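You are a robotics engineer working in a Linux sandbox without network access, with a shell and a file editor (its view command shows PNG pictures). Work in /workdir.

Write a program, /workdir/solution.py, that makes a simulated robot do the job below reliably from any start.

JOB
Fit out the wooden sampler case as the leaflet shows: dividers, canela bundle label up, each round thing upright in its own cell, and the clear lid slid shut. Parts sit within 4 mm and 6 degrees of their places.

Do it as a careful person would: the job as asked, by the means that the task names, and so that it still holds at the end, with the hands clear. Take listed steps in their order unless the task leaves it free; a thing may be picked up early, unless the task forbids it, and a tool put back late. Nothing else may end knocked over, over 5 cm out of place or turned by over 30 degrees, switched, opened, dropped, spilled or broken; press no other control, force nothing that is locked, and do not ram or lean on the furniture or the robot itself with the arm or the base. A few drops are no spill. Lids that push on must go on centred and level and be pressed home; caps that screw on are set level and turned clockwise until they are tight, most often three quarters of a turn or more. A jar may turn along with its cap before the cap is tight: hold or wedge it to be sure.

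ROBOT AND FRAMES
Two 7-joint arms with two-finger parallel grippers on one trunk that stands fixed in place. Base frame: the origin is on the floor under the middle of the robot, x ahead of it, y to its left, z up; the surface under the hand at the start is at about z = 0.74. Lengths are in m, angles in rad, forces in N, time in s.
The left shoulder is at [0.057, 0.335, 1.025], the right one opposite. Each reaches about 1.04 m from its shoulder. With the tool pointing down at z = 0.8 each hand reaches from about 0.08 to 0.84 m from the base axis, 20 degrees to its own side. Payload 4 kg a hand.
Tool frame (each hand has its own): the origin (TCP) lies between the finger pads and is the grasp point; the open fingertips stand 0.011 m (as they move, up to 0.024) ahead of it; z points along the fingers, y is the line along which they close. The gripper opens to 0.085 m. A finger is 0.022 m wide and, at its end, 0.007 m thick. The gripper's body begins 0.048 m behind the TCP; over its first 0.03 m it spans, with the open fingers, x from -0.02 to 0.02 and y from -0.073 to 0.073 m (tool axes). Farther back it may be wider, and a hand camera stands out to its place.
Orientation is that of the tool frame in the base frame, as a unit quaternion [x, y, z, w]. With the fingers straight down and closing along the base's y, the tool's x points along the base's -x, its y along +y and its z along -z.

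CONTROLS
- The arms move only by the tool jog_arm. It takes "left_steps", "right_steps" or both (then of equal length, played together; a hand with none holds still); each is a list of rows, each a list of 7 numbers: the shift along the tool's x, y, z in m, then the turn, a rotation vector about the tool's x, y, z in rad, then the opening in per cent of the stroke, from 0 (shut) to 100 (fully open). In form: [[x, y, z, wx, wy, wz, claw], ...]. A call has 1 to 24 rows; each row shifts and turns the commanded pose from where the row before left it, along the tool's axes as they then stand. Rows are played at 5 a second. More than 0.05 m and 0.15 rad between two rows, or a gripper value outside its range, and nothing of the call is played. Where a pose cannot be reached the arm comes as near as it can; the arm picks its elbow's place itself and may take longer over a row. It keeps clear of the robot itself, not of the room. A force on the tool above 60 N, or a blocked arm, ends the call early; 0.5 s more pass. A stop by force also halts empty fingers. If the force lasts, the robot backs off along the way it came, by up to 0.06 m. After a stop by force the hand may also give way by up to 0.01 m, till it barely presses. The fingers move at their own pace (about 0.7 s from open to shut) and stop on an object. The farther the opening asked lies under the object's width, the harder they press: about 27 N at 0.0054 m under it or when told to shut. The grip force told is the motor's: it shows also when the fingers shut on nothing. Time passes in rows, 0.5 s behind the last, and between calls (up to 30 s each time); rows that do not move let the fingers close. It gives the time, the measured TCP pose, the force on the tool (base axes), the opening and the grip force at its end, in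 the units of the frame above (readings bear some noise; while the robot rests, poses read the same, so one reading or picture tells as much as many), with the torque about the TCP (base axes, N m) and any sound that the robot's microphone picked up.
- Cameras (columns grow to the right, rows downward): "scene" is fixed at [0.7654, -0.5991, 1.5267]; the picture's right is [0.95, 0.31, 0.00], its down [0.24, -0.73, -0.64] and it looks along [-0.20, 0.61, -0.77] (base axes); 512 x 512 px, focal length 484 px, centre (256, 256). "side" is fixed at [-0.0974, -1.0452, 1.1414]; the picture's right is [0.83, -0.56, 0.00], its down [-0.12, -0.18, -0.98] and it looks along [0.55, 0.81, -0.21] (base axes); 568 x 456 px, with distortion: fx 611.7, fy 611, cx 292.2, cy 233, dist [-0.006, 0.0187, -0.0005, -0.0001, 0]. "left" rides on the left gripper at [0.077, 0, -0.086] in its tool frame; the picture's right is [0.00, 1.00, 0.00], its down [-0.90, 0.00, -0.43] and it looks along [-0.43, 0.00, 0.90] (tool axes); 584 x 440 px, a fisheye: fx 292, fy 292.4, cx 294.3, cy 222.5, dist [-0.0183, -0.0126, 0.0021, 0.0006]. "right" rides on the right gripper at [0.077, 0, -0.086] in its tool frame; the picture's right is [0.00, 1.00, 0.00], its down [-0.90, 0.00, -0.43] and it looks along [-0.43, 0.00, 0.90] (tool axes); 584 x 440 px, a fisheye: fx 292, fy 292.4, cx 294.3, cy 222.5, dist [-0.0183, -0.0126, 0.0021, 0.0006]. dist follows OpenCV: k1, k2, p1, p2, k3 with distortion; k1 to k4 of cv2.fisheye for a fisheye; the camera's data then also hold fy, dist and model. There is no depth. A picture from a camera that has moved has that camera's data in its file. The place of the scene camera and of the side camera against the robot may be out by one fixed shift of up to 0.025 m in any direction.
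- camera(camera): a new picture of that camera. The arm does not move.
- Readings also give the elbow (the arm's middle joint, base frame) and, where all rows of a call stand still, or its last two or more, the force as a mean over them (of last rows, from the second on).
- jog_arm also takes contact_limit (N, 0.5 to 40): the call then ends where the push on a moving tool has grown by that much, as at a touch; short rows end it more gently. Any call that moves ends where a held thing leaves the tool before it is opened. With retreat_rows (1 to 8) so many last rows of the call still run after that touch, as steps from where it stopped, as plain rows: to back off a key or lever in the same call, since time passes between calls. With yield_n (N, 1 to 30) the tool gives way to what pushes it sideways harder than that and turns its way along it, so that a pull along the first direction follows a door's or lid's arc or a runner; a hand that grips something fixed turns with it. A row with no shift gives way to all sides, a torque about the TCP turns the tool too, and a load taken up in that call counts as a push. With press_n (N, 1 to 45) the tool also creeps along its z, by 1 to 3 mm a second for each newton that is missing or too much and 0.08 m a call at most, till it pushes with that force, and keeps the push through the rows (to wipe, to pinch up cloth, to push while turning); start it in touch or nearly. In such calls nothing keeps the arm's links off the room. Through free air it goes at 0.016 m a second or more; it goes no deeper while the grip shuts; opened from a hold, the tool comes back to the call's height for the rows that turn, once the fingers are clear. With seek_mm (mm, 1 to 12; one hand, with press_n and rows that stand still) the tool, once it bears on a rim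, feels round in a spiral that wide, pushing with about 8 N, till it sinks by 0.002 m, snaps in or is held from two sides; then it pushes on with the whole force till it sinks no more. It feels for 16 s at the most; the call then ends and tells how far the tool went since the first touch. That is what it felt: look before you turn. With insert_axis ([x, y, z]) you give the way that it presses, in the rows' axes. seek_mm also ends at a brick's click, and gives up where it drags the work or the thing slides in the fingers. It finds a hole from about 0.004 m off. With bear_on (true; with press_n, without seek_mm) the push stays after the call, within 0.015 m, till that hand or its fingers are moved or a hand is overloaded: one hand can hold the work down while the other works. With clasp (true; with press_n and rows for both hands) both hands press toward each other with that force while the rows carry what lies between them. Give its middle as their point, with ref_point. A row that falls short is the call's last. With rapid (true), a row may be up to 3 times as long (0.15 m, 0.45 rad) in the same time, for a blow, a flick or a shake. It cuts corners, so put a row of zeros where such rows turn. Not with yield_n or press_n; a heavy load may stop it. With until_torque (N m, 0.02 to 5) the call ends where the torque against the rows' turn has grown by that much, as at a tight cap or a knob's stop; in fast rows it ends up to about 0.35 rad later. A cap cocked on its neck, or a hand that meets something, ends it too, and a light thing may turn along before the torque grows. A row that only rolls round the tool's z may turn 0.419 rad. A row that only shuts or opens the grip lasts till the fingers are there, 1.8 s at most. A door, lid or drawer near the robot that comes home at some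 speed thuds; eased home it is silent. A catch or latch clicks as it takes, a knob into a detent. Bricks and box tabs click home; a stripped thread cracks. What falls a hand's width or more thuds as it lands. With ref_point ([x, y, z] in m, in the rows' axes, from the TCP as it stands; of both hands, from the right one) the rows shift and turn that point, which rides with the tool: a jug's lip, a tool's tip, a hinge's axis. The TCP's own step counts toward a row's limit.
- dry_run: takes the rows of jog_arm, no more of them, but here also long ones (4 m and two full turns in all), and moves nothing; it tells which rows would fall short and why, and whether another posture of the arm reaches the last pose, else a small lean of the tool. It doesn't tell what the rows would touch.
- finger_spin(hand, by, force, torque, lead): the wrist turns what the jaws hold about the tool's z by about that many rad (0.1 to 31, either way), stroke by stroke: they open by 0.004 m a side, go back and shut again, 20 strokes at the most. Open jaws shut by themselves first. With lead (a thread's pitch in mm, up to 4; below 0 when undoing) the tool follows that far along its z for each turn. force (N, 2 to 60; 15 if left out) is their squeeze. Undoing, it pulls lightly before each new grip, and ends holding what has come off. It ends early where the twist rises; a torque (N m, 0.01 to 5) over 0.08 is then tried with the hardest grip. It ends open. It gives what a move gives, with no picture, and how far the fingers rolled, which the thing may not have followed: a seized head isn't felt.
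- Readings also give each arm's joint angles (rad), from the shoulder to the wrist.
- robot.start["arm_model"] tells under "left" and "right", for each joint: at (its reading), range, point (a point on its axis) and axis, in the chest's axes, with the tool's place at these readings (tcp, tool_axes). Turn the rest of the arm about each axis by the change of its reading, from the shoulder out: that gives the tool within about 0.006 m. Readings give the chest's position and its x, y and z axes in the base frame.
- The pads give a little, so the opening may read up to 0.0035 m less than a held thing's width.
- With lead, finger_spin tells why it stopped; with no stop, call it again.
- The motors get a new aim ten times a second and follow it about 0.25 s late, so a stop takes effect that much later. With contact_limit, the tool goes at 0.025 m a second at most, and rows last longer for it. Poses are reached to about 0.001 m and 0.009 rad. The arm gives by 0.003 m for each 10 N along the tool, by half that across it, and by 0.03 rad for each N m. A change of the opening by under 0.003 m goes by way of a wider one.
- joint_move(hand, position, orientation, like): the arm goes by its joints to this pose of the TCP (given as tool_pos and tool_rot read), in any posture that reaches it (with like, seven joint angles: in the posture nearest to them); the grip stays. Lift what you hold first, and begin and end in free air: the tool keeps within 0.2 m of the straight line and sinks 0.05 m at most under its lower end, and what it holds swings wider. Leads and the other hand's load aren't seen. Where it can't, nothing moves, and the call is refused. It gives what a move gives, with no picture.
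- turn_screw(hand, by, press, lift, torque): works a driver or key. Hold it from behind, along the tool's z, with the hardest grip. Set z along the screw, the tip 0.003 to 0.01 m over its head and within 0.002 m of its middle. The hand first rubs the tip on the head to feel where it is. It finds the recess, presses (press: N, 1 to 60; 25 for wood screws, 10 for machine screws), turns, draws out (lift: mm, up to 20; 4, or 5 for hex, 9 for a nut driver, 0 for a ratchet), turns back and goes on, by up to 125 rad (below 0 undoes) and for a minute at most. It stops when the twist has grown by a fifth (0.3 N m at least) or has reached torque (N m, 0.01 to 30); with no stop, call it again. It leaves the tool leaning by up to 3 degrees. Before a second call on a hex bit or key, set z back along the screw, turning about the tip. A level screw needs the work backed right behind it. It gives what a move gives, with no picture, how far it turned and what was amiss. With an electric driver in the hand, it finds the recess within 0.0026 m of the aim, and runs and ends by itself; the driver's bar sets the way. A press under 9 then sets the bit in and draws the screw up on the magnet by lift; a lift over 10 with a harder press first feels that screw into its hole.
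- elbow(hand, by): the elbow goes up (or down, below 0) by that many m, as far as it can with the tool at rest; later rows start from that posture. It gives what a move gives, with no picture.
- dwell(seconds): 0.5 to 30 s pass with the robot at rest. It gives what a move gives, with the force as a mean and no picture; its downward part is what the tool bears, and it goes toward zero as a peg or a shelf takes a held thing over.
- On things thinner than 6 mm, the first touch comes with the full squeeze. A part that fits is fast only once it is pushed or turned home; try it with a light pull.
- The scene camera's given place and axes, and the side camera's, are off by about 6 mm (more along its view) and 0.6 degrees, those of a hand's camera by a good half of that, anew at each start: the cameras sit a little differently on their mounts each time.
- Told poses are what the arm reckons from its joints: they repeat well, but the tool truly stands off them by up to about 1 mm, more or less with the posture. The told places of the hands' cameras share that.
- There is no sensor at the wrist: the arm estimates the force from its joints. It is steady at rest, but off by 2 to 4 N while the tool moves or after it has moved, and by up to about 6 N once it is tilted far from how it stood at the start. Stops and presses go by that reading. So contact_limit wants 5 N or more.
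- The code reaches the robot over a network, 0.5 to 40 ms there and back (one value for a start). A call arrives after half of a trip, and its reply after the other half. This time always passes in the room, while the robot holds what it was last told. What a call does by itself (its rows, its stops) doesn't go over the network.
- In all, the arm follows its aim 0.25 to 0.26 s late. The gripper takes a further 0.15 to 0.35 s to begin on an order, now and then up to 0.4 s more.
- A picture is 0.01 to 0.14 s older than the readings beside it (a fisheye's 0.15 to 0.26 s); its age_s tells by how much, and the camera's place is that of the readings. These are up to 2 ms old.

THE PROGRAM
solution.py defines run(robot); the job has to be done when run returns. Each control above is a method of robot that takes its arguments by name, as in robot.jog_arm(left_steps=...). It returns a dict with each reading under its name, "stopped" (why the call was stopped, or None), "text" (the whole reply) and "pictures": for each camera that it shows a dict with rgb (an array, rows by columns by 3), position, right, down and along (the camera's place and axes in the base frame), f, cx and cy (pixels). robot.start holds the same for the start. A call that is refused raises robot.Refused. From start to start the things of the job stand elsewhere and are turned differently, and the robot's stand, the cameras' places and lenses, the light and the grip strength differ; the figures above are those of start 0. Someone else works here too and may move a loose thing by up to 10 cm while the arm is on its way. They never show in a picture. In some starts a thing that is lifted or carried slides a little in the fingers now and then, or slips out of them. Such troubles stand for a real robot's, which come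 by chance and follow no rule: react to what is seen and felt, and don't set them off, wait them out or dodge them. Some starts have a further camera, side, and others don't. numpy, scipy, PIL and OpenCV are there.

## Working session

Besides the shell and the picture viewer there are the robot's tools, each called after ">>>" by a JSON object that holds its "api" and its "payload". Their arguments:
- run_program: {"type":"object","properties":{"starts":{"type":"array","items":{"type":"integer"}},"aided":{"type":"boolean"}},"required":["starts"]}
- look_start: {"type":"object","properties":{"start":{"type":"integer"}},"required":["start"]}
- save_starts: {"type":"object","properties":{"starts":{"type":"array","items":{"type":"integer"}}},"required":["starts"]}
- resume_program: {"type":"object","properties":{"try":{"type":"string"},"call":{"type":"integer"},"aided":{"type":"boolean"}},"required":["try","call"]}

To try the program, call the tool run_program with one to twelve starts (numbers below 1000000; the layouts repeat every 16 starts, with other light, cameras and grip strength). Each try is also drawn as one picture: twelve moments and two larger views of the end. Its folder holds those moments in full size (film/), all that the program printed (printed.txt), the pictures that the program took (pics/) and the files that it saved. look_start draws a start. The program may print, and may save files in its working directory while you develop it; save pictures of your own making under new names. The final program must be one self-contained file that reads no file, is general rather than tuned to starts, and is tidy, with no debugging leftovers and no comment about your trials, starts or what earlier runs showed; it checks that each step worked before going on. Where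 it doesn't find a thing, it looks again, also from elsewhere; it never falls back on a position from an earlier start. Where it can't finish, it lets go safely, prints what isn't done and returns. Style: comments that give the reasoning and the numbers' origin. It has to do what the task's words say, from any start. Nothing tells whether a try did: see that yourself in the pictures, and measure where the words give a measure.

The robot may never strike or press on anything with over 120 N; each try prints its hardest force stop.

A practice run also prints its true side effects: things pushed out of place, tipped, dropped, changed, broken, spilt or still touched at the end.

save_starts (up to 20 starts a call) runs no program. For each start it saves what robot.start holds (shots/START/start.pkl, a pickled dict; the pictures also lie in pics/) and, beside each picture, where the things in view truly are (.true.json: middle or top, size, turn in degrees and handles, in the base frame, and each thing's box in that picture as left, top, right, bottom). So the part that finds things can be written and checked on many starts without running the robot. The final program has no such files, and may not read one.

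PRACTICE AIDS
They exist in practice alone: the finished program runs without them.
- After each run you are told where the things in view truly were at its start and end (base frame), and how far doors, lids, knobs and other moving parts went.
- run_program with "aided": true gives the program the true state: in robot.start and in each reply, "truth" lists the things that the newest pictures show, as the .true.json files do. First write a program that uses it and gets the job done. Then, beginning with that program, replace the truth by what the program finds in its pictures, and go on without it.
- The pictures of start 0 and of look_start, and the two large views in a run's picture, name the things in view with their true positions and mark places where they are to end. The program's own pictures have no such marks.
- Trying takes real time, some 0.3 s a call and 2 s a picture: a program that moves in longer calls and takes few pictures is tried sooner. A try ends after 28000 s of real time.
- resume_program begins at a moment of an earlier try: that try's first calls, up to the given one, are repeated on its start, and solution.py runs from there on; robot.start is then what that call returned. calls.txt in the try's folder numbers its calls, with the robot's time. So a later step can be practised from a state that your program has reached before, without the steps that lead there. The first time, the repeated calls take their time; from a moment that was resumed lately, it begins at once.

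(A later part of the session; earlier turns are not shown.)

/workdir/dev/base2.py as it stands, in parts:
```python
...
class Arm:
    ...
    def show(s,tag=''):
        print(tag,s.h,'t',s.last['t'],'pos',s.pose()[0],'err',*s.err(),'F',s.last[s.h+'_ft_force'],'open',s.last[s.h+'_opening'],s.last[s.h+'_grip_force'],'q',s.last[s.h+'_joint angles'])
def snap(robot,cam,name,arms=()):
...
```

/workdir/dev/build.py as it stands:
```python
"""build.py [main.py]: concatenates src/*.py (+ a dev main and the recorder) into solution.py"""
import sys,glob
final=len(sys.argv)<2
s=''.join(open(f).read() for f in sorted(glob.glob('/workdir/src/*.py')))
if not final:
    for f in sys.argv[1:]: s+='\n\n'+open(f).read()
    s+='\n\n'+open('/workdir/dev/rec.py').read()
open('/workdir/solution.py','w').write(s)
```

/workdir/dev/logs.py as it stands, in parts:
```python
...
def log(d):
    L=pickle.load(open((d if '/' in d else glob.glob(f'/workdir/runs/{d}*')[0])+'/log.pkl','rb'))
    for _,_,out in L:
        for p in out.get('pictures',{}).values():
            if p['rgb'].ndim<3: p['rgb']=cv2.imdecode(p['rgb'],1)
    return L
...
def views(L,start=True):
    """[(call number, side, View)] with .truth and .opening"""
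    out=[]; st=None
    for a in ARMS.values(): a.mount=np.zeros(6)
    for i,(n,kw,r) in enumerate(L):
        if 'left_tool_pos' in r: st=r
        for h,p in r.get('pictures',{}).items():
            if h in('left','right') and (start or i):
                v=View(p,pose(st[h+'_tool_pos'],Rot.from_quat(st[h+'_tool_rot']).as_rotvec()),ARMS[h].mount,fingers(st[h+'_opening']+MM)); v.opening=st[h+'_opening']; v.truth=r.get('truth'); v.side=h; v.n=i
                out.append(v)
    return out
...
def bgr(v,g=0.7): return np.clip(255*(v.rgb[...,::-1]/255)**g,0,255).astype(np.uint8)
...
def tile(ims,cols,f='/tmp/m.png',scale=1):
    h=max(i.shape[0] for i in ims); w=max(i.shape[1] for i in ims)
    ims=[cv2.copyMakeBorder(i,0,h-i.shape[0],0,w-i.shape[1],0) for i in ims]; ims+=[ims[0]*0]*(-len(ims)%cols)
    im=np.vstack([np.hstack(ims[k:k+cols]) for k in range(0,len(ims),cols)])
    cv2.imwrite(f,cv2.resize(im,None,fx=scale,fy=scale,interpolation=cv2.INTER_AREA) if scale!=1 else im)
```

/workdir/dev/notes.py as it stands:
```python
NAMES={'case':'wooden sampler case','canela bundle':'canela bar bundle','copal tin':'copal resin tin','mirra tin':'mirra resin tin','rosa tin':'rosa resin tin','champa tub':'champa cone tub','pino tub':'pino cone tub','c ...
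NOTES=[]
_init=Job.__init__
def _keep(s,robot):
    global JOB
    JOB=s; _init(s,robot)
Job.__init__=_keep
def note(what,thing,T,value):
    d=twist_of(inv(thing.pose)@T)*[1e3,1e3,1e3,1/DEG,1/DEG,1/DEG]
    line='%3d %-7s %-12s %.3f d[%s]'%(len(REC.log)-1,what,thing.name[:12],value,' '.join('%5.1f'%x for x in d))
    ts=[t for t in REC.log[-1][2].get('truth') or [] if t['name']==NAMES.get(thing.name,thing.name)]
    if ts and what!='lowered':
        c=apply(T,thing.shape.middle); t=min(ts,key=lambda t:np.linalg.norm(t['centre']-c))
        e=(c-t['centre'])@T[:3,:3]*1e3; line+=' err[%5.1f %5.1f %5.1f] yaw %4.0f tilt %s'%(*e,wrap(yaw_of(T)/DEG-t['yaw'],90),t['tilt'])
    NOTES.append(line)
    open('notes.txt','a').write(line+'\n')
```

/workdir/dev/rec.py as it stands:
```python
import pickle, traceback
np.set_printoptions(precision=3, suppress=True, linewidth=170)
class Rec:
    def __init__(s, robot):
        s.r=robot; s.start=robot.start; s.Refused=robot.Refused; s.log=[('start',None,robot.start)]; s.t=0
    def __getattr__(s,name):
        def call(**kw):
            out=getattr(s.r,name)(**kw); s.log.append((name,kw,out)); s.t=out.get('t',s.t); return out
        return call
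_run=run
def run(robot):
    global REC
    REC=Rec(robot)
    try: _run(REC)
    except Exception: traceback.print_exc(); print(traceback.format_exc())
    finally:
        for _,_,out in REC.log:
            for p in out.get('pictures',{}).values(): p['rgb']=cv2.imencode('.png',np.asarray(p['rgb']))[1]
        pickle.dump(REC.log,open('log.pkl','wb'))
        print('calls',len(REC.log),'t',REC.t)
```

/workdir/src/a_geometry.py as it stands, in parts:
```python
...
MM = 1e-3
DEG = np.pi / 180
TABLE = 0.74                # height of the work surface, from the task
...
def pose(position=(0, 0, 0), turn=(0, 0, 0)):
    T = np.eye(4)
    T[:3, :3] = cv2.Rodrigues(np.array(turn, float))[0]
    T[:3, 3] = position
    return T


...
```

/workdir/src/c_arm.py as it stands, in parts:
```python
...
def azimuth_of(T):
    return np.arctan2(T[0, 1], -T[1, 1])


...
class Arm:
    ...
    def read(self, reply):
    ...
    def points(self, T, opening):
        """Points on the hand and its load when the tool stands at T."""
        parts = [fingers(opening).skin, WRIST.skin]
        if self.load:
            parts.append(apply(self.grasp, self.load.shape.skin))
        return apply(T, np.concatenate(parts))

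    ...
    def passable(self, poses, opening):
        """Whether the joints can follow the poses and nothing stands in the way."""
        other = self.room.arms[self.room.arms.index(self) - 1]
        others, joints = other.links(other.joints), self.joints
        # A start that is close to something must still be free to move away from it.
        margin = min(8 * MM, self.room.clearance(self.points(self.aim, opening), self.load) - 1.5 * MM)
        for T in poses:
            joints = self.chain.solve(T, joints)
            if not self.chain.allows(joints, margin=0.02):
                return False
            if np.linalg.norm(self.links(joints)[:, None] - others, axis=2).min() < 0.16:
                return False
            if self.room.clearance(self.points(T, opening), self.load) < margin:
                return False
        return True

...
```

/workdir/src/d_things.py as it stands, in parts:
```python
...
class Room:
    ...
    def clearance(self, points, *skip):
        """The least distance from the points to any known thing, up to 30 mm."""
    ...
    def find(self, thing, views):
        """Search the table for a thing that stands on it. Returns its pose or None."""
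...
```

>>> {"api": "run_program", "payload": {"starts": [55], "aided": true}}

```text
start 55: the program ran to its end; ended at 56 s after 33 calls; force stops 0; side effects: sampler bars is still touched; picture: runs/009_start55/film.png
truly, at the start (base frame, m): wooden sampler case middle [0.545, 0.013, 0.768], turned -90.0 degrees; plain long divider middle [0.552, 0.307, 0.76], turned -84.0 degrees; slotted long divider middle [0.516, 0.303, 0.76], turned -84.0 degrees; short divider middle [0.48, 0.299, 0.76], turned -84.0 degrees; short divider middle [0.445, 0.295, 0.76], turned -84.0 degrees; copal resin tin middle [0.362, -0.132, 0.756], turned -39.0 degrees; mirra resin tin middle [0.602, 0.194, 0.756], turned 81.0 degrees; rosa resin tin middle [0.4, 0.059, 0.756], turned 62.0 degrees; champa cone tub middle [0.527, 0.162, 0.758], turned 95.0 degrees; clay cone burner middle [0.395, 0.128, 0.755], turned -72.0 degrees; pino cone tub middle [0.327, 0.186, 0.758], turned 129.0 degrees; canela bar bundle middle [0.512, -0.146, 0.757], turned -86.0 degrees; clear sliding lid middle [0.517, -0.338, 0.749], turned 178.0 degrees; divider holder middle [0.498, 0.301, 0.748], turned -84.0 degrees; leaflet middle [0.784, 0.013, 0.873], turned -90.0 degrees
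truly, at the end (base frame, m): wooden sampler case middle [0.545, 0.013, 0.768], turned -90.0 degrees; plain long divider middle [0.552, 0.307, 0.76], turned -84.0 degrees; slotted long divider middle [0.516, 0.303, 0.76], turned -84.0 degrees; short divider middle [0.48, 0.299, 0.76], turned -84.0 degrees; short divider middle [0.445, 0.295, 0.76], turned -84.0 degrees; copal resin tin middle [0.362, -0.132, 0.756], turned -39.0 degrees; mirra resin tin middle [0.602, 0.194, 0.756], turned 81.0 degrees; rosa resin tin middle [0.4, 0.059, 0.756], turned 62.0 degrees; champa cone tub middle [0.527, 0.162, 0.758], turned 95.0 degrees; clay cone burner middle [0.395, 0.128, 0.755], turned -72.0 degrees; pino cone tub middle [0.327, 0.186, 0.758], turned 129.0 degrees; canela bar bundle middle [0.512, -0.146, 0.847], turned -86.0 degrees; clear sliding lid middle [0.517, -0.338, 0.749], turned 178.0 degrees; leaflet middle [0.784, 0.013, 0.873], turned -90.0 degrees; divider holder middle [0.498, 0.301, 0.748], turned -84.0 degrees
case [np.float64(0.76), np.float64(0.92)]
case [np.float64(1.0), np.float64(0.87)]
misfit 0.03634652226652659
grip canela bundle 0.0289
Traceback (most recent call last):
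  File "solution.py", line 1240, in run
    try: _run(REC)
         ~~~~^^^^^
  File "solution.py", line 1205, in run
    job.set_in(part)
    ~~~~~~~~~~^^^^^^
  File "solution.py", line 1150, in set_in
    goal = self.bring(way, [RIM + 4 * MM - foot, 33 * MM - foot])
  File "solution.py", line 1123, in bring
    arm.travel(goal(rises[0]), rest=2)
    ~~~~~~~~~~^^^^^^^^^^^^^^^^^^^^^^^^
  File "solution.py", line 669, in travel
    raise Setback(f'no free way for the {self.side} arm')
<run_path>.Setback: no free way for the right arm
Traceback (most recent call last):
  File "solution.py", line 1240, in run
    try: _run(REC)
         ~~~~^^^^^
  File "solution.py", line 1205, in run
    job.set_in(part)
    ~~~~~~~~~~^^^^^^
  File "solution.py", line 1150, in set_in
    goal = self.bring(way, [RIM + 4 * MM - foot, 33 * MM - foot])
  File "solution.py", line 1123, in bring
    arm.travel(goal(rises[0]), rest=2)
    ~~~~~~~~~~^^^^^^^^^^^^^^^^^^^^^^^^
  File "solution.py", line 669, in travel
    raise Setback(f'no free way for the {self.side} arm')
<run_path>.Setback: no free way for the right arm

calls 34 t 56.4
```

```bash
cd /workdir; python3 - <<'E'
s=open('src/c_arm.py').read()
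s=s.replace('''        # A start that is close to something must still be free to move away from it.
        margin = min(8 * MM, self.room.clearance(self.points(self.aim, opening), self.load) - 1.5 * MM)
''','''        # An end that is close to something must not bar the way to or from it.
        ends = [self.room.clearance(self.points(T, opening), self.load) for T in [self.aim, *poses[-1:]]]
        margin = min(8 * MM, min(ends) - 1.5 * MM)
''')
open('src/c_arm.py','w').write(s)
s=open('dev/rec.py').read()
s=s.replace("traceback.print_exc(); print(traceback.format_exc())","print(traceback.format_exc()[-700:])")
open('dev/rec.py','w').write(s)
E
cat runs/009*/notes.txt; python3 dev/build.py dev/notes.py
```

```text
 28 watch   canela bundl 1.000 d[  0.1   0.1   0.0   0.0   0.0  -0.4] err[ -0.0  -0.4   0.0] yaw    0 tilt 0
```

>>> {"api": "run_program", "payload": {"starts": [55], "aided": true}}

```text
start 55: the program ran to its end; ended at 680 s after 512 calls; force stops 0; side effects: none; picture: runs/010_start55/film.png
truly, at the start (base frame, m): wooden sampler case middle [0.545, 0.013, 0.768], turned -90.0 degrees; plain long divider middle [0.552, 0.307, 0.76], turned -84.0 degrees; slotted long divider middle [0.516, 0.303, 0.76], turned -84.0 degrees; short divider middle [0.48, 0.299, 0.76], turned -84.0 degrees; short divider middle [0.445, 0.295, 0.76], turned -84.0 degrees; copal resin tin middle [0.362, -0.132, 0.756], turned -39.0 degrees; mirra resin tin middle [0.602, 0.194, 0.756], turned 81.0 degrees; rosa resin tin middle [0.4, 0.059, 0.756], turned 62.0 degrees; champa cone tub middle [0.527, 0.162, 0.758], turned 95.0 degrees; clay cone burner middle [0.395, 0.128, 0.755], turned -72.0 degrees; pino cone tub middle [0.327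, 0.186, 0.758], turned 129.0 degrees; canela bar bundle middle [0.512, -0.146, 0.757], turned -86.0 degrees; clear sliding lid middle [0.517, -0.338, 0.749], turned 178.0 degrees; divider holder middle [0.498, 0.301, 0.748], turned -84.0 degrees; leaflet middle [0.784, 0.013, 0.873], turned -90.0 degrees
truly, at the end (base frame, m): wooden sampler case middle [0.542, 0.014, 0.768], turned -90.0 degrees; plain long divider middle [0.579, 0.014, 0.758], turned -90.0 degrees; slotted long divider middle [0.522, 0.014, 0.758], turned -90.0 degrees; short divider middle [0.522, 0.046, 0.758], turned 0.0 degrees; short divider middle [0.522, -0.017, 0.758], turned 0.0 degrees; copal resin tin middle [0.549, 0.078, 0.762], turned -16.0 degrees; mirra resin tin middle [0.548, 0.014, 0.762], turned 112.0 degrees; rosa resin tin middle [0.549, -0.05, 0.762], turned 69.0 degrees; champa cone tub middle [0.493, 0.078, 0.764], turned 6.0 degrees; clay cone burner middle [0.492, 0.014, 0.761], turned -75.0 degrees; pino cone tub middle [0.493, -0.05, 0.764], turned -164.0 degrees; canela bar bundle middle [0.598, 0.014, 0.763], turned 0.0 degrees; clear sliding lid middle [0.517, -0.338, 0.749], turned 178.0 degrees; leaflet middle [0.784, 0.013, 0.873], turned -90.0 degrees; divider holder middle [0.498, 0.301, 0.748], turned -84.0 degrees; rosa bar bundle middle [0.413, -0.737, 0.753], turned -90.0 degrees
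case [np.float64(0.77), np.float64(0.76)]
case [np.float64(0.86), np.float64(1.0)]
misfit 0.038360941723310664
grip canela bundle 0.0289
grip plain long divider 0.0042
grip slotted long divider 0.0042
grip left short divider 0.0042
grip right short divider 0.0042
grip copal tin 0.038
grip mirra tin 0.038
grip rosa tin 0.038
grip champa tub 0.0357
grip clay burner 0.0388
grip pino tub 0.0361
Traceback (most recent call last):
  File "solution.py", line 1241, in run
    try: _run(REC)
         ~~~~^^^^^
  File "solution.py", line 1207, in run
    job.slide_lid()
    ~~~~~~~~~~~~~^^
  File "solution.py", line 1186, in slide_lid
    way = self.fetch(lid)
  File "solution.py", line 1100, in fetch
    arm.travel(lifted(way.pick(part), hold.depth + 25 * MM), claw=hold.width + SPARE, rest=2)
    ~~~~~~~~~~^^^^^^^^^^^^^^^^^^^^^^^^^^^^^^^^^^^^^^^^^^^^^^^^^^^^^^^^^^^^^^^^^^^^^^^^^^^^^^^
  File "solution.py", line 670, in travel
    raise Setback(f'no free way for the {self.side} arm')
<run_path>.Setback: no free way for the left arm

calls 513 t 680.0
```

```bash
cd /workdir; cat runs/010*/notes.txt; tail -5 runs/010*/calls.txt | cut -c1-300
```

```text
 28 watch   canela bundl 1.000 d[ -0.1   0.4   0.0   0.0   0.0  -0.5] err[ -0.1  -0.1   0.0] yaw    0 tilt 0
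 44 watch   case         0.963 d[  0.4  -0.0   0.0   0.0   0.0   0.1] err[  0.7  -0.0   0.0] yaw   -0 tilt 0
 44 load    canela bundl 0.978 d[ -0.5  -0.0   0.0   0.0   0.0   0.0] err[ -1.5  -0.5  -0.1] yaw   -0 tilt 0
 57 watch   case         0.995 d[ -0.3  -0.1   0.0   0.0   0.0  -0.0] err[  0.4  -0.2   0.0] yaw   -0 tilt 0
 57 load    canela bundl 0.978 d[  0.0   0.0   0.0   0.0   0.0   0.0] err[ -1.3   0.4  -0.1] yaw   -0 tilt 1
 64 lowered canela bundl 0.000 d[  0.3   0.1   0.1   0.0  -0.0   0.1]
 69 watch   case         0.998 d[ -0.1   0.1   0.0   0.0   0.0  -0.1] err[  0.3  -0.0   0.0] yaw   -0 tilt 0
 69 watch   canela bundl 0.777 d[  2.8   0.2   0.0   0.0   0.0   0.1] err[  2.3   0.2   0.0] yaw   -0 tilt 0
 75 watch   case         0.943 d[ -0.1   0.1   0.0   0.0   0.0   0.1] err[  0.3   0.1   0.0] yaw   -0 tilt 0
 75 watch   canela bundl 0.833 d[ -2.6   0.6   0.0   0.0   0.0  -0.0] err[ -3.0   0.5   0.0] yaw   -0 tilt 0
 78 watch   plain long d 0.988 d[ -0.0  -0.5   0.0   0.0   0.0  -0.5] err[  0.7   0.1   0.0] yaw   -0 tilt 0
 91 watch   case         0.995 d[ -0.2   0.1   0.0   0.0   0.0   0.1] err[  0.1   0.3   0.0] yaw   -0 tilt 0
 91 load    plain long d 0.457 d[ -0.1   0.0   0.0   0.0   0.0   0.0] err[  0.2  -0.0   0.1] yaw   -0 tilt 2
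100 watch   case         1.000 d[ -0.1   0.2   0.0   0.0   0.0  -0.0] err[  0.0   0.4   0.0] yaw   -0 tilt 0
100 load    plain long d 0.674 d[ -0.1   0.0  -0.0   0.0   0.0   0.0] err[ -0.1   0.0  -0.0] yaw   -0 tilt 2
111 lowered plain long d 0.000 d[  0.2  -0.2   0.2  -0.1  -0.2  -0.1]
116 watch   case         0.999 d[ -0.4  -1.4   0.0   0.0   0.0  -0.0] err[ -0.3   0.0   0.0] yaw   -0 tilt 0
116 watch   plain long d 0.994 d[ -0.0   0.9   0.0   0.0   0.0  -0.1] err[ -0.2  -1.0   0.0] yaw   -0 tilt 0
118 watch   slotted long 0.996 d[ -0.3  -0.5   0.0   0.0   0.0  -0.5] err[  0.5   0.4   0.0] yaw   -0 tilt 0
126 watch   case         1.000 d[  0.5   0.2   0.0   0.0   0.0   0.1] err[  0.2   0.3   0.0] yaw   -0 tilt 0
126 load    slotted long 0.947 d[ -0.1   0.0   0.0   0.0   0.0   0.0] err[  0.4   0.1  -0.1] yaw   -0 tilt 0
137 watch   case         1.000 d[  0.1   0.0   0.0   0.0   0.0   0.2] err[  0.3   0.3   0.0] yaw    0 tilt 0
137 load    slotted long 0.696 d[  0.0   0.0   0.0   0.0   0.0   0.0] err[ -0.9   0.3   2.1] yaw   -0 tilt 16
150 lowered slotted long 0.026 d[  3.9   2.5  -5.7   0.5  -1.0   0.1]
155 watch   case         0.999 d[ -2.8  -2.2   0.0   0.0   0.0   0.6] err[  0.5   0.1   0.0] yaw   -0 tilt 0
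155 watch   slotted long 0.821 d[  0.1  -0.2   0.0   0.0   0.0  -0.4] err[  0.9  -0.0 -14.0] yaw    0 tilt 9
157 watch   left short d 0.993 d[ -1.0  -0.4   0.0   0.0   0.0  -0.6] err[ -0.1   0.6   0.0] yaw   -0 tilt 0
174 watch   case         0.995 d[  0.1   0.3   0.0   0.0   0.0  -0.0] err[  0.6   0.4   0.0] yaw   -0 tilt 0
174 load    left short d 0.943 d[ -0.1   0.0   0.0   0.0   0.0   0.0] err[ -0.8  -0.4   0.1] yaw   -0 tilt 0
187 watch   case         1.000 d[  0.2   0.4   0.0   0.0   0.0  -0.2] err[  0.7  -0.2   0.0] yaw   -0 tilt 0
187 load    left short d 1.000 d[ -0.1   0.0   0.0   0.0   0.0   0.0] err[ -0.7   0.2  -0.5] yaw    0 tilt 0
200 lowered left short d 0.015 d[  0.2   0.6 -12.6   0.1   0.1   0.1]
205 watch   case         1.000 d[  1.7  -0.8   0.0   0.0   0.0  -0.8] err[  0.5   0.1   0.0] yaw   -0 tilt 0
205 watch   left short d 0.899 d[ -7.9   1.0   0.0   0.0   0.0  -0.9] err[ -8.7   0.5 -10.0] yaw   -0 tilt 6
207 watch   right short  0.984 d[ -1.3  -0.9   0.0   0.0   0.0  -0.6] err[ -0.3   0.4   0.0] yaw   -0 tilt 0
224 watch   case         0.992 d[  0.3   0.3   0.0   0.0   0.0   0.1] err[  0.7   0.4   0.0] yaw   -0 tilt 0
224 load    right short  0.973 d[ -0.1   0.0  -0.0   0.0   0.0   0.0] err[  0.1  -0.6   0.1] yaw   -0 tilt 0
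237 watch   case         1.000 d[  0.1  -0.2   0.0   0.0   0.0   0.1] err[  0.8   0.2   0.0] yaw   -0 tilt 0
237 load    right short  1.000 d[ -0.1   0.0  -0.0   0.0   0.0   0.0] err[ -0.7  -0.4  -0.6] yaw   -0 tilt 0
250 lowered right short  0.000 d[  0.2  -0.0  -0.0   0.0  -0.3  -0.0]
255 watch   case         0.982 d[  0.3  -0.2   0.0   0.0   0.0   0.3] err[  0.1  -0.0   0.0] yaw    0 tilt 0
255 watch   right short  1.000 d[  0.3   0.7   0.0   0.0   0.0  -0.4] err[ -0.6   0.5   0.0] yaw   -0 tilt 0
258 watch   copal tin    1.000 d[ -1.6   0.4   0.0   0.0   0.0   0.0] err[ -0.1  -0.8   0.5] yaw   39 tilt 0
275 watch   case         0.657 d[  0.6  -0.6   0.0   0.0   0.0  -0.2] err[  0.7  -0.6   0.0] yaw    0 tilt 0
275 load    copal tin    0.882 d[ -0.2   0.0   0.0   0.0   0.0   0.0] err[ -0.9   0.2  -0.7] yaw  -21 tilt 1
288 watch   case         0.698 d[ -0.1   0.1   0.0   0.0   0.0   0.0] err[  0.7  -0.5   0.0] yaw    0 tilt 0
288 load    copal tin    0.882 d[  0.1   0.0  -0.0   0.0   0.0   0.0] err[ -1.0  -0.6  -0.5] yaw  -20 tilt 1
295 lowered copal tin    0.000 d[  0.2  -0.2  -0.3  -0.3  -0.1  -0.0]
300 watch   case         0.690 d[  0.0   0.1   0.0   0.0   0.0   0.1] err[  0.7  -0.4   0.0] yaw    0 tilt 0
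300 watch   copal tin    1.000 d[ -0.5   0.3   0.0   0.0   0.0   0.0] err[ -0.4  -0.8   0.5] yaw  -21 tilt 0
303 watch   mirra tin    1.000 d[  0.0  -0.6   0.0   0.0   0.0   0.0] err[ -0.0  -0.5   0.5] yaw    9 tilt 0
320 watch   case         1.000 d[ -0.9  -0.8   0.0   0.0   0.0  -0.1] err[ -0.2  -1.2   0.0] yaw    0 tilt 0
320 load    mirra tin    0.906 d[ -0.3   0.0  -0.0   0.0   0.0   0.0] err[  0.1   0.4   0.3] yaw  -21 tilt 1
328 watch   case         1.000 d[  0.5  -0.9   0.0   0.0   0.0   0.1] err[  0.3  -2.2   0.0] yaw    0 tilt 0
328 load    mirra tin    0.896 d[  0.1   0.0   0.0   0.0   0.0   0.0] err[  0.3  -0.6  -0.0] yaw  -21 tilt 0
335 lowered mirra tin    0.000 d[  0.1  -0.4  -0.4  -0.2  -0.3  -0.3]
340 watch   case         1.000 d[ -0.2  -0.2   0.0   0.0   0.0  -0.1] err[  0.1  -2.4   0.0] yaw    0 tilt 0
340 watch   mirra tin    0.966 d[  0.7   0.5   0.0   0.0   0.0   0.0] err[  0.8   0.4   0.5] yaw  -22 tilt 0
343 watch   rosa tin     0.969 d[ -1.3   0.1   0.0   0.0   0.0   0.0] err[ -0.5  -1.0   0.5] yaw   28 tilt 0
360 watch   case         0.980 d[  0.4   2.1   0.0   0.0   0.0   0.2] err[  0.5  -0.3   0.0] yaw    0 tilt 0
360 load    rosa tin     0.830 d[  0.3   0.0   0.0   0.0   0.0   0.0] err[ -0.6   0.0   0.2] yaw  -17 tilt 0
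369 watch   case         0.986 d[ -0.3   0.1   0.0   0.0   0.0  -0.2] err[  0.2  -0.2   0.0] yaw    0 tilt 0
369 load    rosa tin     0.882 d[ -0.3   0.0   0.0   0.0   0.0   0.0] err[ -0.3  -0.5  -0.3] yaw  -17 tilt 0
376 lowered rosa tin     0.000 d[  0.5  -0.6   0.0  -0.1  -0.1  -0.3]
381 watch   case         0.969 d[ -0.1  -0.3   0.0   0.0   0.0   0.1] err[  0.1  -0.5   0.0] yaw    0 tilt 0
381 watch   rosa tin     1.000 d[ -0.0   0.6   0.0   0.0   0.0   0.0] err[ -0.8  -0.1   0.5] yaw  -16 tilt 0
384 watch   champa tub   0.303 d[  2.8   8.7   0.0   0.0   0.0   0.0] err[-56.2  -5.1   0.5] yaw  -11 tilt 0
386 watch   champa tub   0.967 d[ -0.3   0.4   0.0   0.0   0.0   0.0] err[  0.4   0.4   0.5] yaw  -11 tilt 0
403 watch   case         0.985 d[  0.6   0.4   0.0   0.0   0.0   0.1] err[  0.7  -0.1   0.0] yaw    0 tilt 0
403 load    champa tub   0.959 d[ -0.6  -0.0   0.0   0.0   0.0   0.0] err[  0.0  -0.3   0.1] yaw  -41 tilt 0
412 watch   case         1.000 d[ -0.1   0.1   0.0   0.0   0.0   0.0] err[  0.5  -0.0   0.0] yaw    0 tilt 0
412 load    champa tub   1.000 d[  0.0   0.0   0.0   0.0   0.0   0.0] err[  0.6   0.1   0.3] yaw  -41 tilt 0
419 lowered champa tub   0.000 d[ -0.1  -0.6   0.0  -0.1   0.0   0.1]
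424 watch   case         0.985 d[ -1.0   0.2   0.0   0.0   0.0  -0.5] err[  0.5   0.2   0.0] yaw   -0 tilt 0
424 watch   champa tub   1.000 d[  0.6   0.0   0.0   0.0   0.0   0.0] err[  0.7  -0.3   0.5] yaw  -44 tilt 0
426 watch   clay burner  1.000 d[ -0.9   0.4   0.0   0.0   0.0   0.0] err[ -0.2  -0.1   0.0] yaw  -18 tilt 0
441 watch   case         0.991 d[ -0.2  -0.0   0.0   0.0   0.0   0.0] err[  0.3   0.2   0.0] yaw   -0 tilt 0
441 load    clay burner  1.000 d[  0.2   0.0   0.0   0.0   0.0   0.0] err[  0.6  -0.5  -0.3] yaw   43 tilt 1
454 watch   case         0.983 d[  0.5  -0.2   0.0   0.0   0.0  -0.1] err[  0.8  -0.1   0.0] yaw   -0 tilt 0
454 load    clay burner  0.677 d[ -0.2   0.0  -0.0   0.0   0.0   0.0] err[  0.9   0.0   0.3] yaw   42 tilt 0
461 lowered clay burner  0.000 d[  0.2  -0.1   0.2  -0.1   0.3   0.2]
466 watch   case         0.987 d[ -0.4   0.2   0.0   0.0   0.0   0.1] err[  0.4   0.1   0.0] yaw   -0 tilt 0
466 watch   clay burner  1.000 d[ -0.0  -0.4   0.0   0.0   0.0   0.0] err[  0.6  -0.3   0.0] yaw   45 tilt 0
468 watch   pino tub     0.998 d[ -0.5   0.9   0.0   0.0   0.0   0.0] err[  0.8  -0.2   0.5] yaw  -39 tilt 0
485 watch   case         0.983 d[ -0.5   0.8   0.0   0.0   0.0  -0.3] err[ -0.1   0.9   0.0] yaw   -0 tilt 0
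485 load    pino tub     1.000 d[ -0.5   0.0   0.0   0.0   0.0   0.0] err[  0.0  -0.3  -0.6] yaw   21 tilt 1
498 watch   case         0.999 d[  0.4  -0.2   0.0   0.0   0.0  -0.0] err[  0.2   0.7   0.0] yaw   -0 tilt 0
498 load    pino tub     1.000 d[ -0.0  -0.0   0.0   0.0   0.0   0.0] err[  0.0   0.2   0.1] yaw   21 tilt 0
505 lowered pino tub     0.000 d[  0.2   0.3   1.0  -0.1   0.3  -0.2]
510 watch   case         0.991 d[ -0.1   0.1   0.0   0.0   0.0  -0.0] err[  0.2   0.8   0.0] yaw   -0 tilt 0
510 watch   pino tub     1.000 d[ -0.2  -0.7   0.0   0.0   0.0   0.0] err[ -0.2  -0.4   0.5] yaw   21 tilt 0
508 676.2 s jog_arm
509 676.9 s jog_arm
510 676.9 s camera
511 678.6 s jog_arm
512 680.0 s joint_move
```

View /workdir/runs/010_start55/film.png

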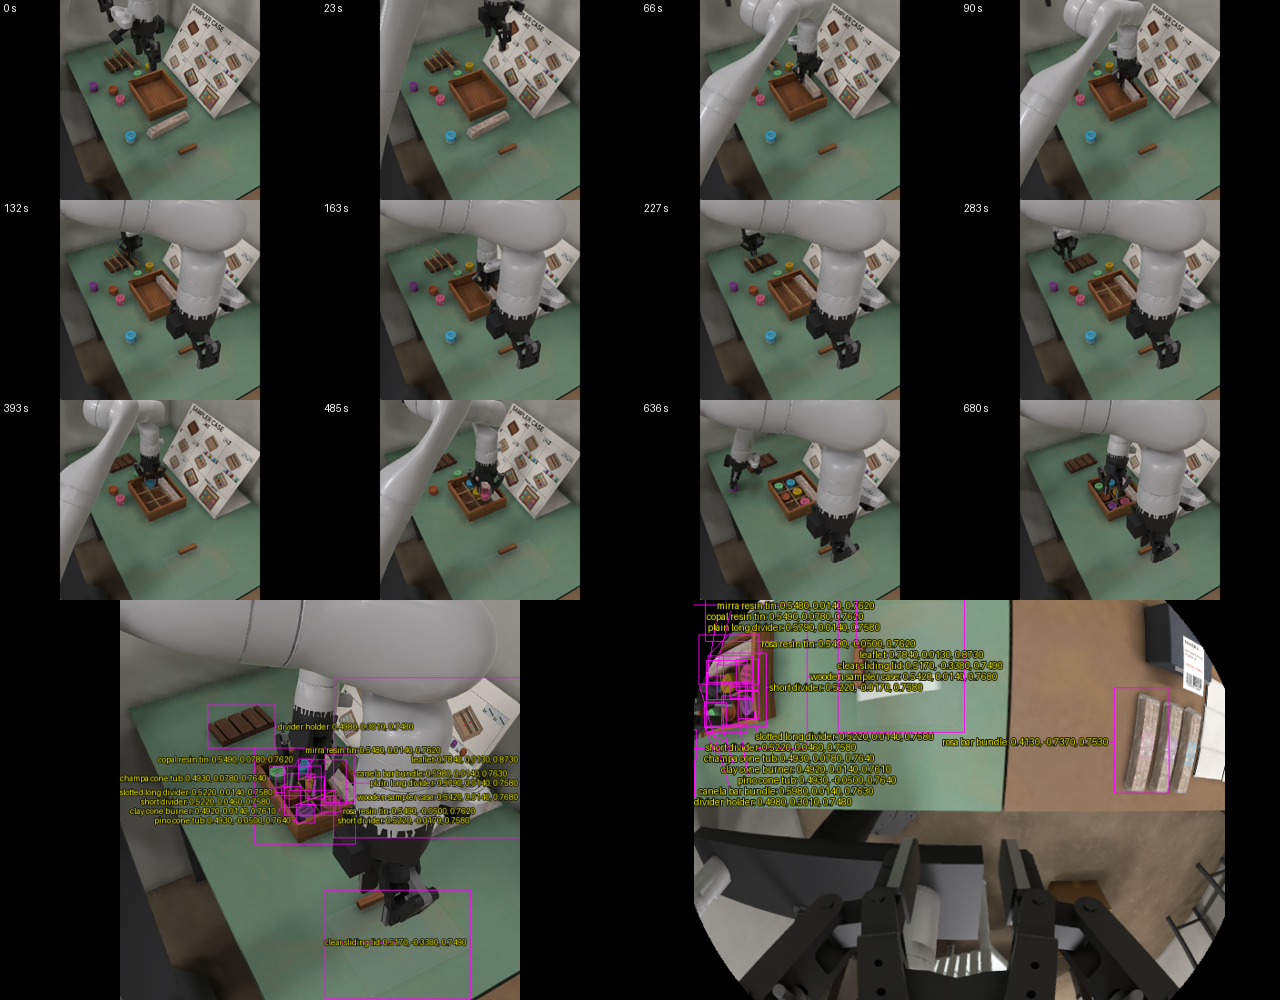

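```bash
cd /workdir; cat > dev/show.py <<'E'
"""show.py RUN call call ... : the hand pictures of these calls"""
from logs import *
L=log(sys.argv[1]); V={v.n:v for v in views(L,False)}; ims=[]
for n in map(int,sys.argv[2:]):
    v=V[min(V,key=lambda k:abs(k-n))]; im=bgr(v); cv2.putText(im,str(v.n),(4,20),0,.7,(0,255,255),2); ims.append(im)
tile(ims,min(3,len(ims)) if len(ims)!=4 else 2)
E
cat > dev/calls.py <<'E'
"""calls.py RUN from to : readings of the moving arm"""
from logs import *
L=log(sys.argv[1]); a,b=map(int,sys.argv[2:4]); h='left'; name=sys.argv[4] if len(sys.argv)>4 else None
for i in range(a,min(b+1,len(L))):
    n,kw,r=L[i]
    if n=='jog_arm': h='left' if 'left_steps' in kw else 'right'
    if n=='camera':
        print(i,'camera',kw['camera'],[(t['centre'],t['yaw'],t['tilt']) for t in r.get('truth') or [] if name and name in t['name']]); continue
    T=pose(r[h+'_tool_pos'],Rot.from_quat(r[h+'_tool_rot']).as_rotvec()); rows=np.array(kw.get(h+'_steps',[[0]*7]))
    print(i,n[:3],h[0],len(rows),'t%.1f'%r['t'],np.round((T[:3,3]-(0,0,TABLE))*1e3,1),'az%.2f'%(azimuth_of(T)/DEG),np.round(T[:2,2]/DEG,2),'F',np.round(r[h+'_ft_force'],1),'w%.1f'%(r[h+'_opening']*1e3),'cmd',np.round(rows[:,:3].sum(0)*1e3,1),r['stopped'] or '', r['text'][r['text'].find('sound'):][:60] if 'sound' in r['text'] else '')
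E
python3 dev/calls.py 010 118 155 slotted; python3 dev/show.py 010 118 126 137 151 155 201
```

```text
118 camera left [([0.516, 0.303, 0.76], -84.0, 0)]
119 jog l 4 t170.3 [518.1 288.   60. ] az-84.16 [0.07 0.25] F [-1.4  3.1  0.3] w20.5 cmd [-0.3  0.6 21. ]  
120 jog l 3 t171.5 [518.1 288.1  60. ] az-84.09 [-0.15 -0.17] F [-2.5  1.9 -1. ] w20.5 cmd [-0.1  0.1 -0.4]  
121 jog l 7 t173.4 [517.8 288.3  44.2] az-84.09 [-0.15 -0.17] F [-0.7  1.5  0.7] w20.5 cmd [-0.1 -0.  16. ]  
122 jog l 1 t174.5 [517.8 288.3  44.3] az-84.09 [-0.15 -0.17] F [-0.8  2.2  0.9] w4.2 cmd [0. 0. 0.]  
123 jog l 4 t175.9 [518.8 288.2  64.4] az-84.09 [-0.15 -0.17] F [-2.2  1.2 -1.3] w4.2 cmd [  0.1   0.  -20. ]  
124 jog l 15 t179.4 [522.9  -0.8  95.9] az-90.00 [ 0.16 -0.16] F [ 0.3  2.3 -1.4] w4.2 cmd [289.   12.  -30.8]  
125 jog l 3 t180.6 [523.2  -0.9  96.2] az-90.08 [-0.32  0.  ] F [-1.8  1.4 -0.3] w4.2 cmd [ 0.2 -0.1 -0.4]  
126 camera left [([0.523, 0.014, 0.812], -90.0, 0)]
127 jog l 3 t181.9 [524.1  -1.3  96.3] az-90.00 [0.41 0.24] F [-1.4  1.9 -1.7] w4.2 cmd [ 0.7 -0.  -0.1]  
128 jog l 3 t183.0 [522.4  -2.1  96.2] az-90.65 [-0.32  0.  ] F [-0.6  3.3 -1.2] w4.2 cmd [0.3 0.9 0. ]  
129 jog l 3 t184.2 [524.1  -1.1  96.4] az-89.68 [ 0.16 -0.32] F [-1.2  2.6  0.5] w4.2 cmd [-0.5 -0.8 -0.1]  
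130 jog l 3 t185.3 [522.7  -1.7  96.4] az-90.16 [0.   0.32] F [-2.4  1.8 -1.3] w4.2 cmd [0.5 0.9 0.1]  
131 jog l 3 t186.4 [522.7  -1.6  96.4] az-90.16 [-0.32  0.  ] F [-0.2  3.1 -2.4] w4.2 cmd [-0.1 -0.5  0.1]  
132 jog l 3 t187.6 [523.5  -2.1  96.5] az-89.68 [ 0.16 -0.32] F [ 0.3  3.5 -1. ] w4.2 cmd [-0.  -0.5  0.1]  
133 jog l 5 t189.1 [524.   -0.9  71.4] az-90.00 [ 0.24 -0.57] F [-1.1  1.8  4. ] w4.2 cmd [-0.5  0.2 27. ]  
134 jog l 3 t190.2 [524.1  -1.5  69.7] az-89.84 [-0.    0.16] F [-1.4  2.9  3.7] w4.2 cmd [0.7 0.8 2.1]  
135 jog l 3 t191.4 [523.6  -1.4  69.4] az-90.16 [-0.08  0.08] F [1.  2.5 4. ] w4.2 cmd [0.1 0.9 0.4]  
136 jog l 3 t192.6 [523.2  -1.5  69.3] az-90.08 [0.08 0.08] F [0.4 2.  4.5] w4.2 cmd [0.2 0.3 0.1]  
137 camera left [([0.523, 0.012, 0.783], -90.0, 16)]
138 jog l 3 t193.9 [523.1  -1.6  69.3] az-90.08 [0.08 0.08] F [1.  1.6 5.1] w4.2 cmd [ 0.2 -0.1  0. ]  
139 jog l 3 t195.0 [523.1  -1.7  69.3] az-90.08 [0.08 0.08] F [1.2 1.9 4.8] w4.2 cmd [ 0.1 -0.2  0. ]  
140 jog l 3 t196.2 [522.8  -2.   69.3] az-89.68 [-0.08  0.08] F [1.1 2.6 4. ] w4.2 cmd [ 0.  -0.2  0. ]  
141 jog l 3 t197.3 [523.   -2.   69.4] az-89.68 [-0.    0.16] F [-0.8  2.3  4.7] w4.2 cmd [-0.3 -0.5  0. ]  
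142 jog l 3 t198.4 [523.2  -1.9  69.4] az-90.16 [-0.16  0.  ] F [-1.   1.6  4. ] w4.2 cmd [-0.3 -0.3  0.1]  
143 jog l 3 t199.6 [523.3  -1.9  69.4] az-89.68 [-0.08  0.08] F [-1.5  2.   3.9] w4.2 cmd [-0.2 -0.2  0.1]  
144 jog l 3 t200.7 [523.7  -1.8  69.4] az-89.84 [-0.08 -0.08] F [-5.9  4.4 16.8] w4.2 cmd [-0.2 -0.1  8.1]  
145 jog l 3 t201.9 [524.2  -1.9  69.2] az-89.84 [ 0.16 -0.16] F [-7.6  6.8 30.3] w4.2 cmd [-0.1  0.3  8.1]  
146 jog l 3 t203.0 [524.3  -3.2  61.4] az-89.67 [ 0.57 -0.4 ] F [-5.8  4.7 29.3] w4.2 cmd [-0.3  0.9  7.9]  
147 jog l 3 t204.1 [524.8  -3.1  61.4] az-89.84 [-0.08 -0.41] F [-4.7  2.9 27.2] w4.2 cmd [-1.6  1.1  0.1]  
148 jog l 3 t205.3 [524.7  -2.8  61.3] az-90.00 [ 0.32 -0.16] F [-4.   0.6 26.8] w4.2 cmd [-1.5  1.4  0.2]  
149 jog l 3 t206.4 [524.5  -2.8  61.2] az-89.84 [ 0.57 -0.08] F [-0.9 -1.1 25.9] w4.2 cmd [-1.1  1.5  0. ]  
150 jog l 11 t207.8 [521.2   1.5  48.8] az-90.00 [-0.49  0.97] F [-0.8 -0.3 -3.8] w4.2 cmd [-0.8  1.  17.9] stopped in row 4 (left hand): the force on the tool changed by as much as was asked; the commanded pose now lies on the row's line, as far along as the tool got 
151 camera left [([0.521, 0.016, 0.774], -90.0, 9)]
152 jog l 1 t209.3 [521.9   1.   50.7] az-89.83 [-0.41  0.89] F [-2.6  1.8 -2.1] w6.5 cmd [0. 0. 0.]  
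153 jog l 6 t211.1 [521.1   1.4  91.5] az-89.83 [-0.41  0.89] F [-2.   3.5 -1.9] w6.5 cmd [ -0.7   0.3 -40.7]  
154 jog l 1 t211.8 [521.2   1.5  91.5] az-89.83 [-0.41  0.89] F [-1.6  3.2 -0.9] w6.5 cmd [0. 0. 0.]  
155 camera left [([0.521, 0.016, 0.772], -90.0, 9)]
```

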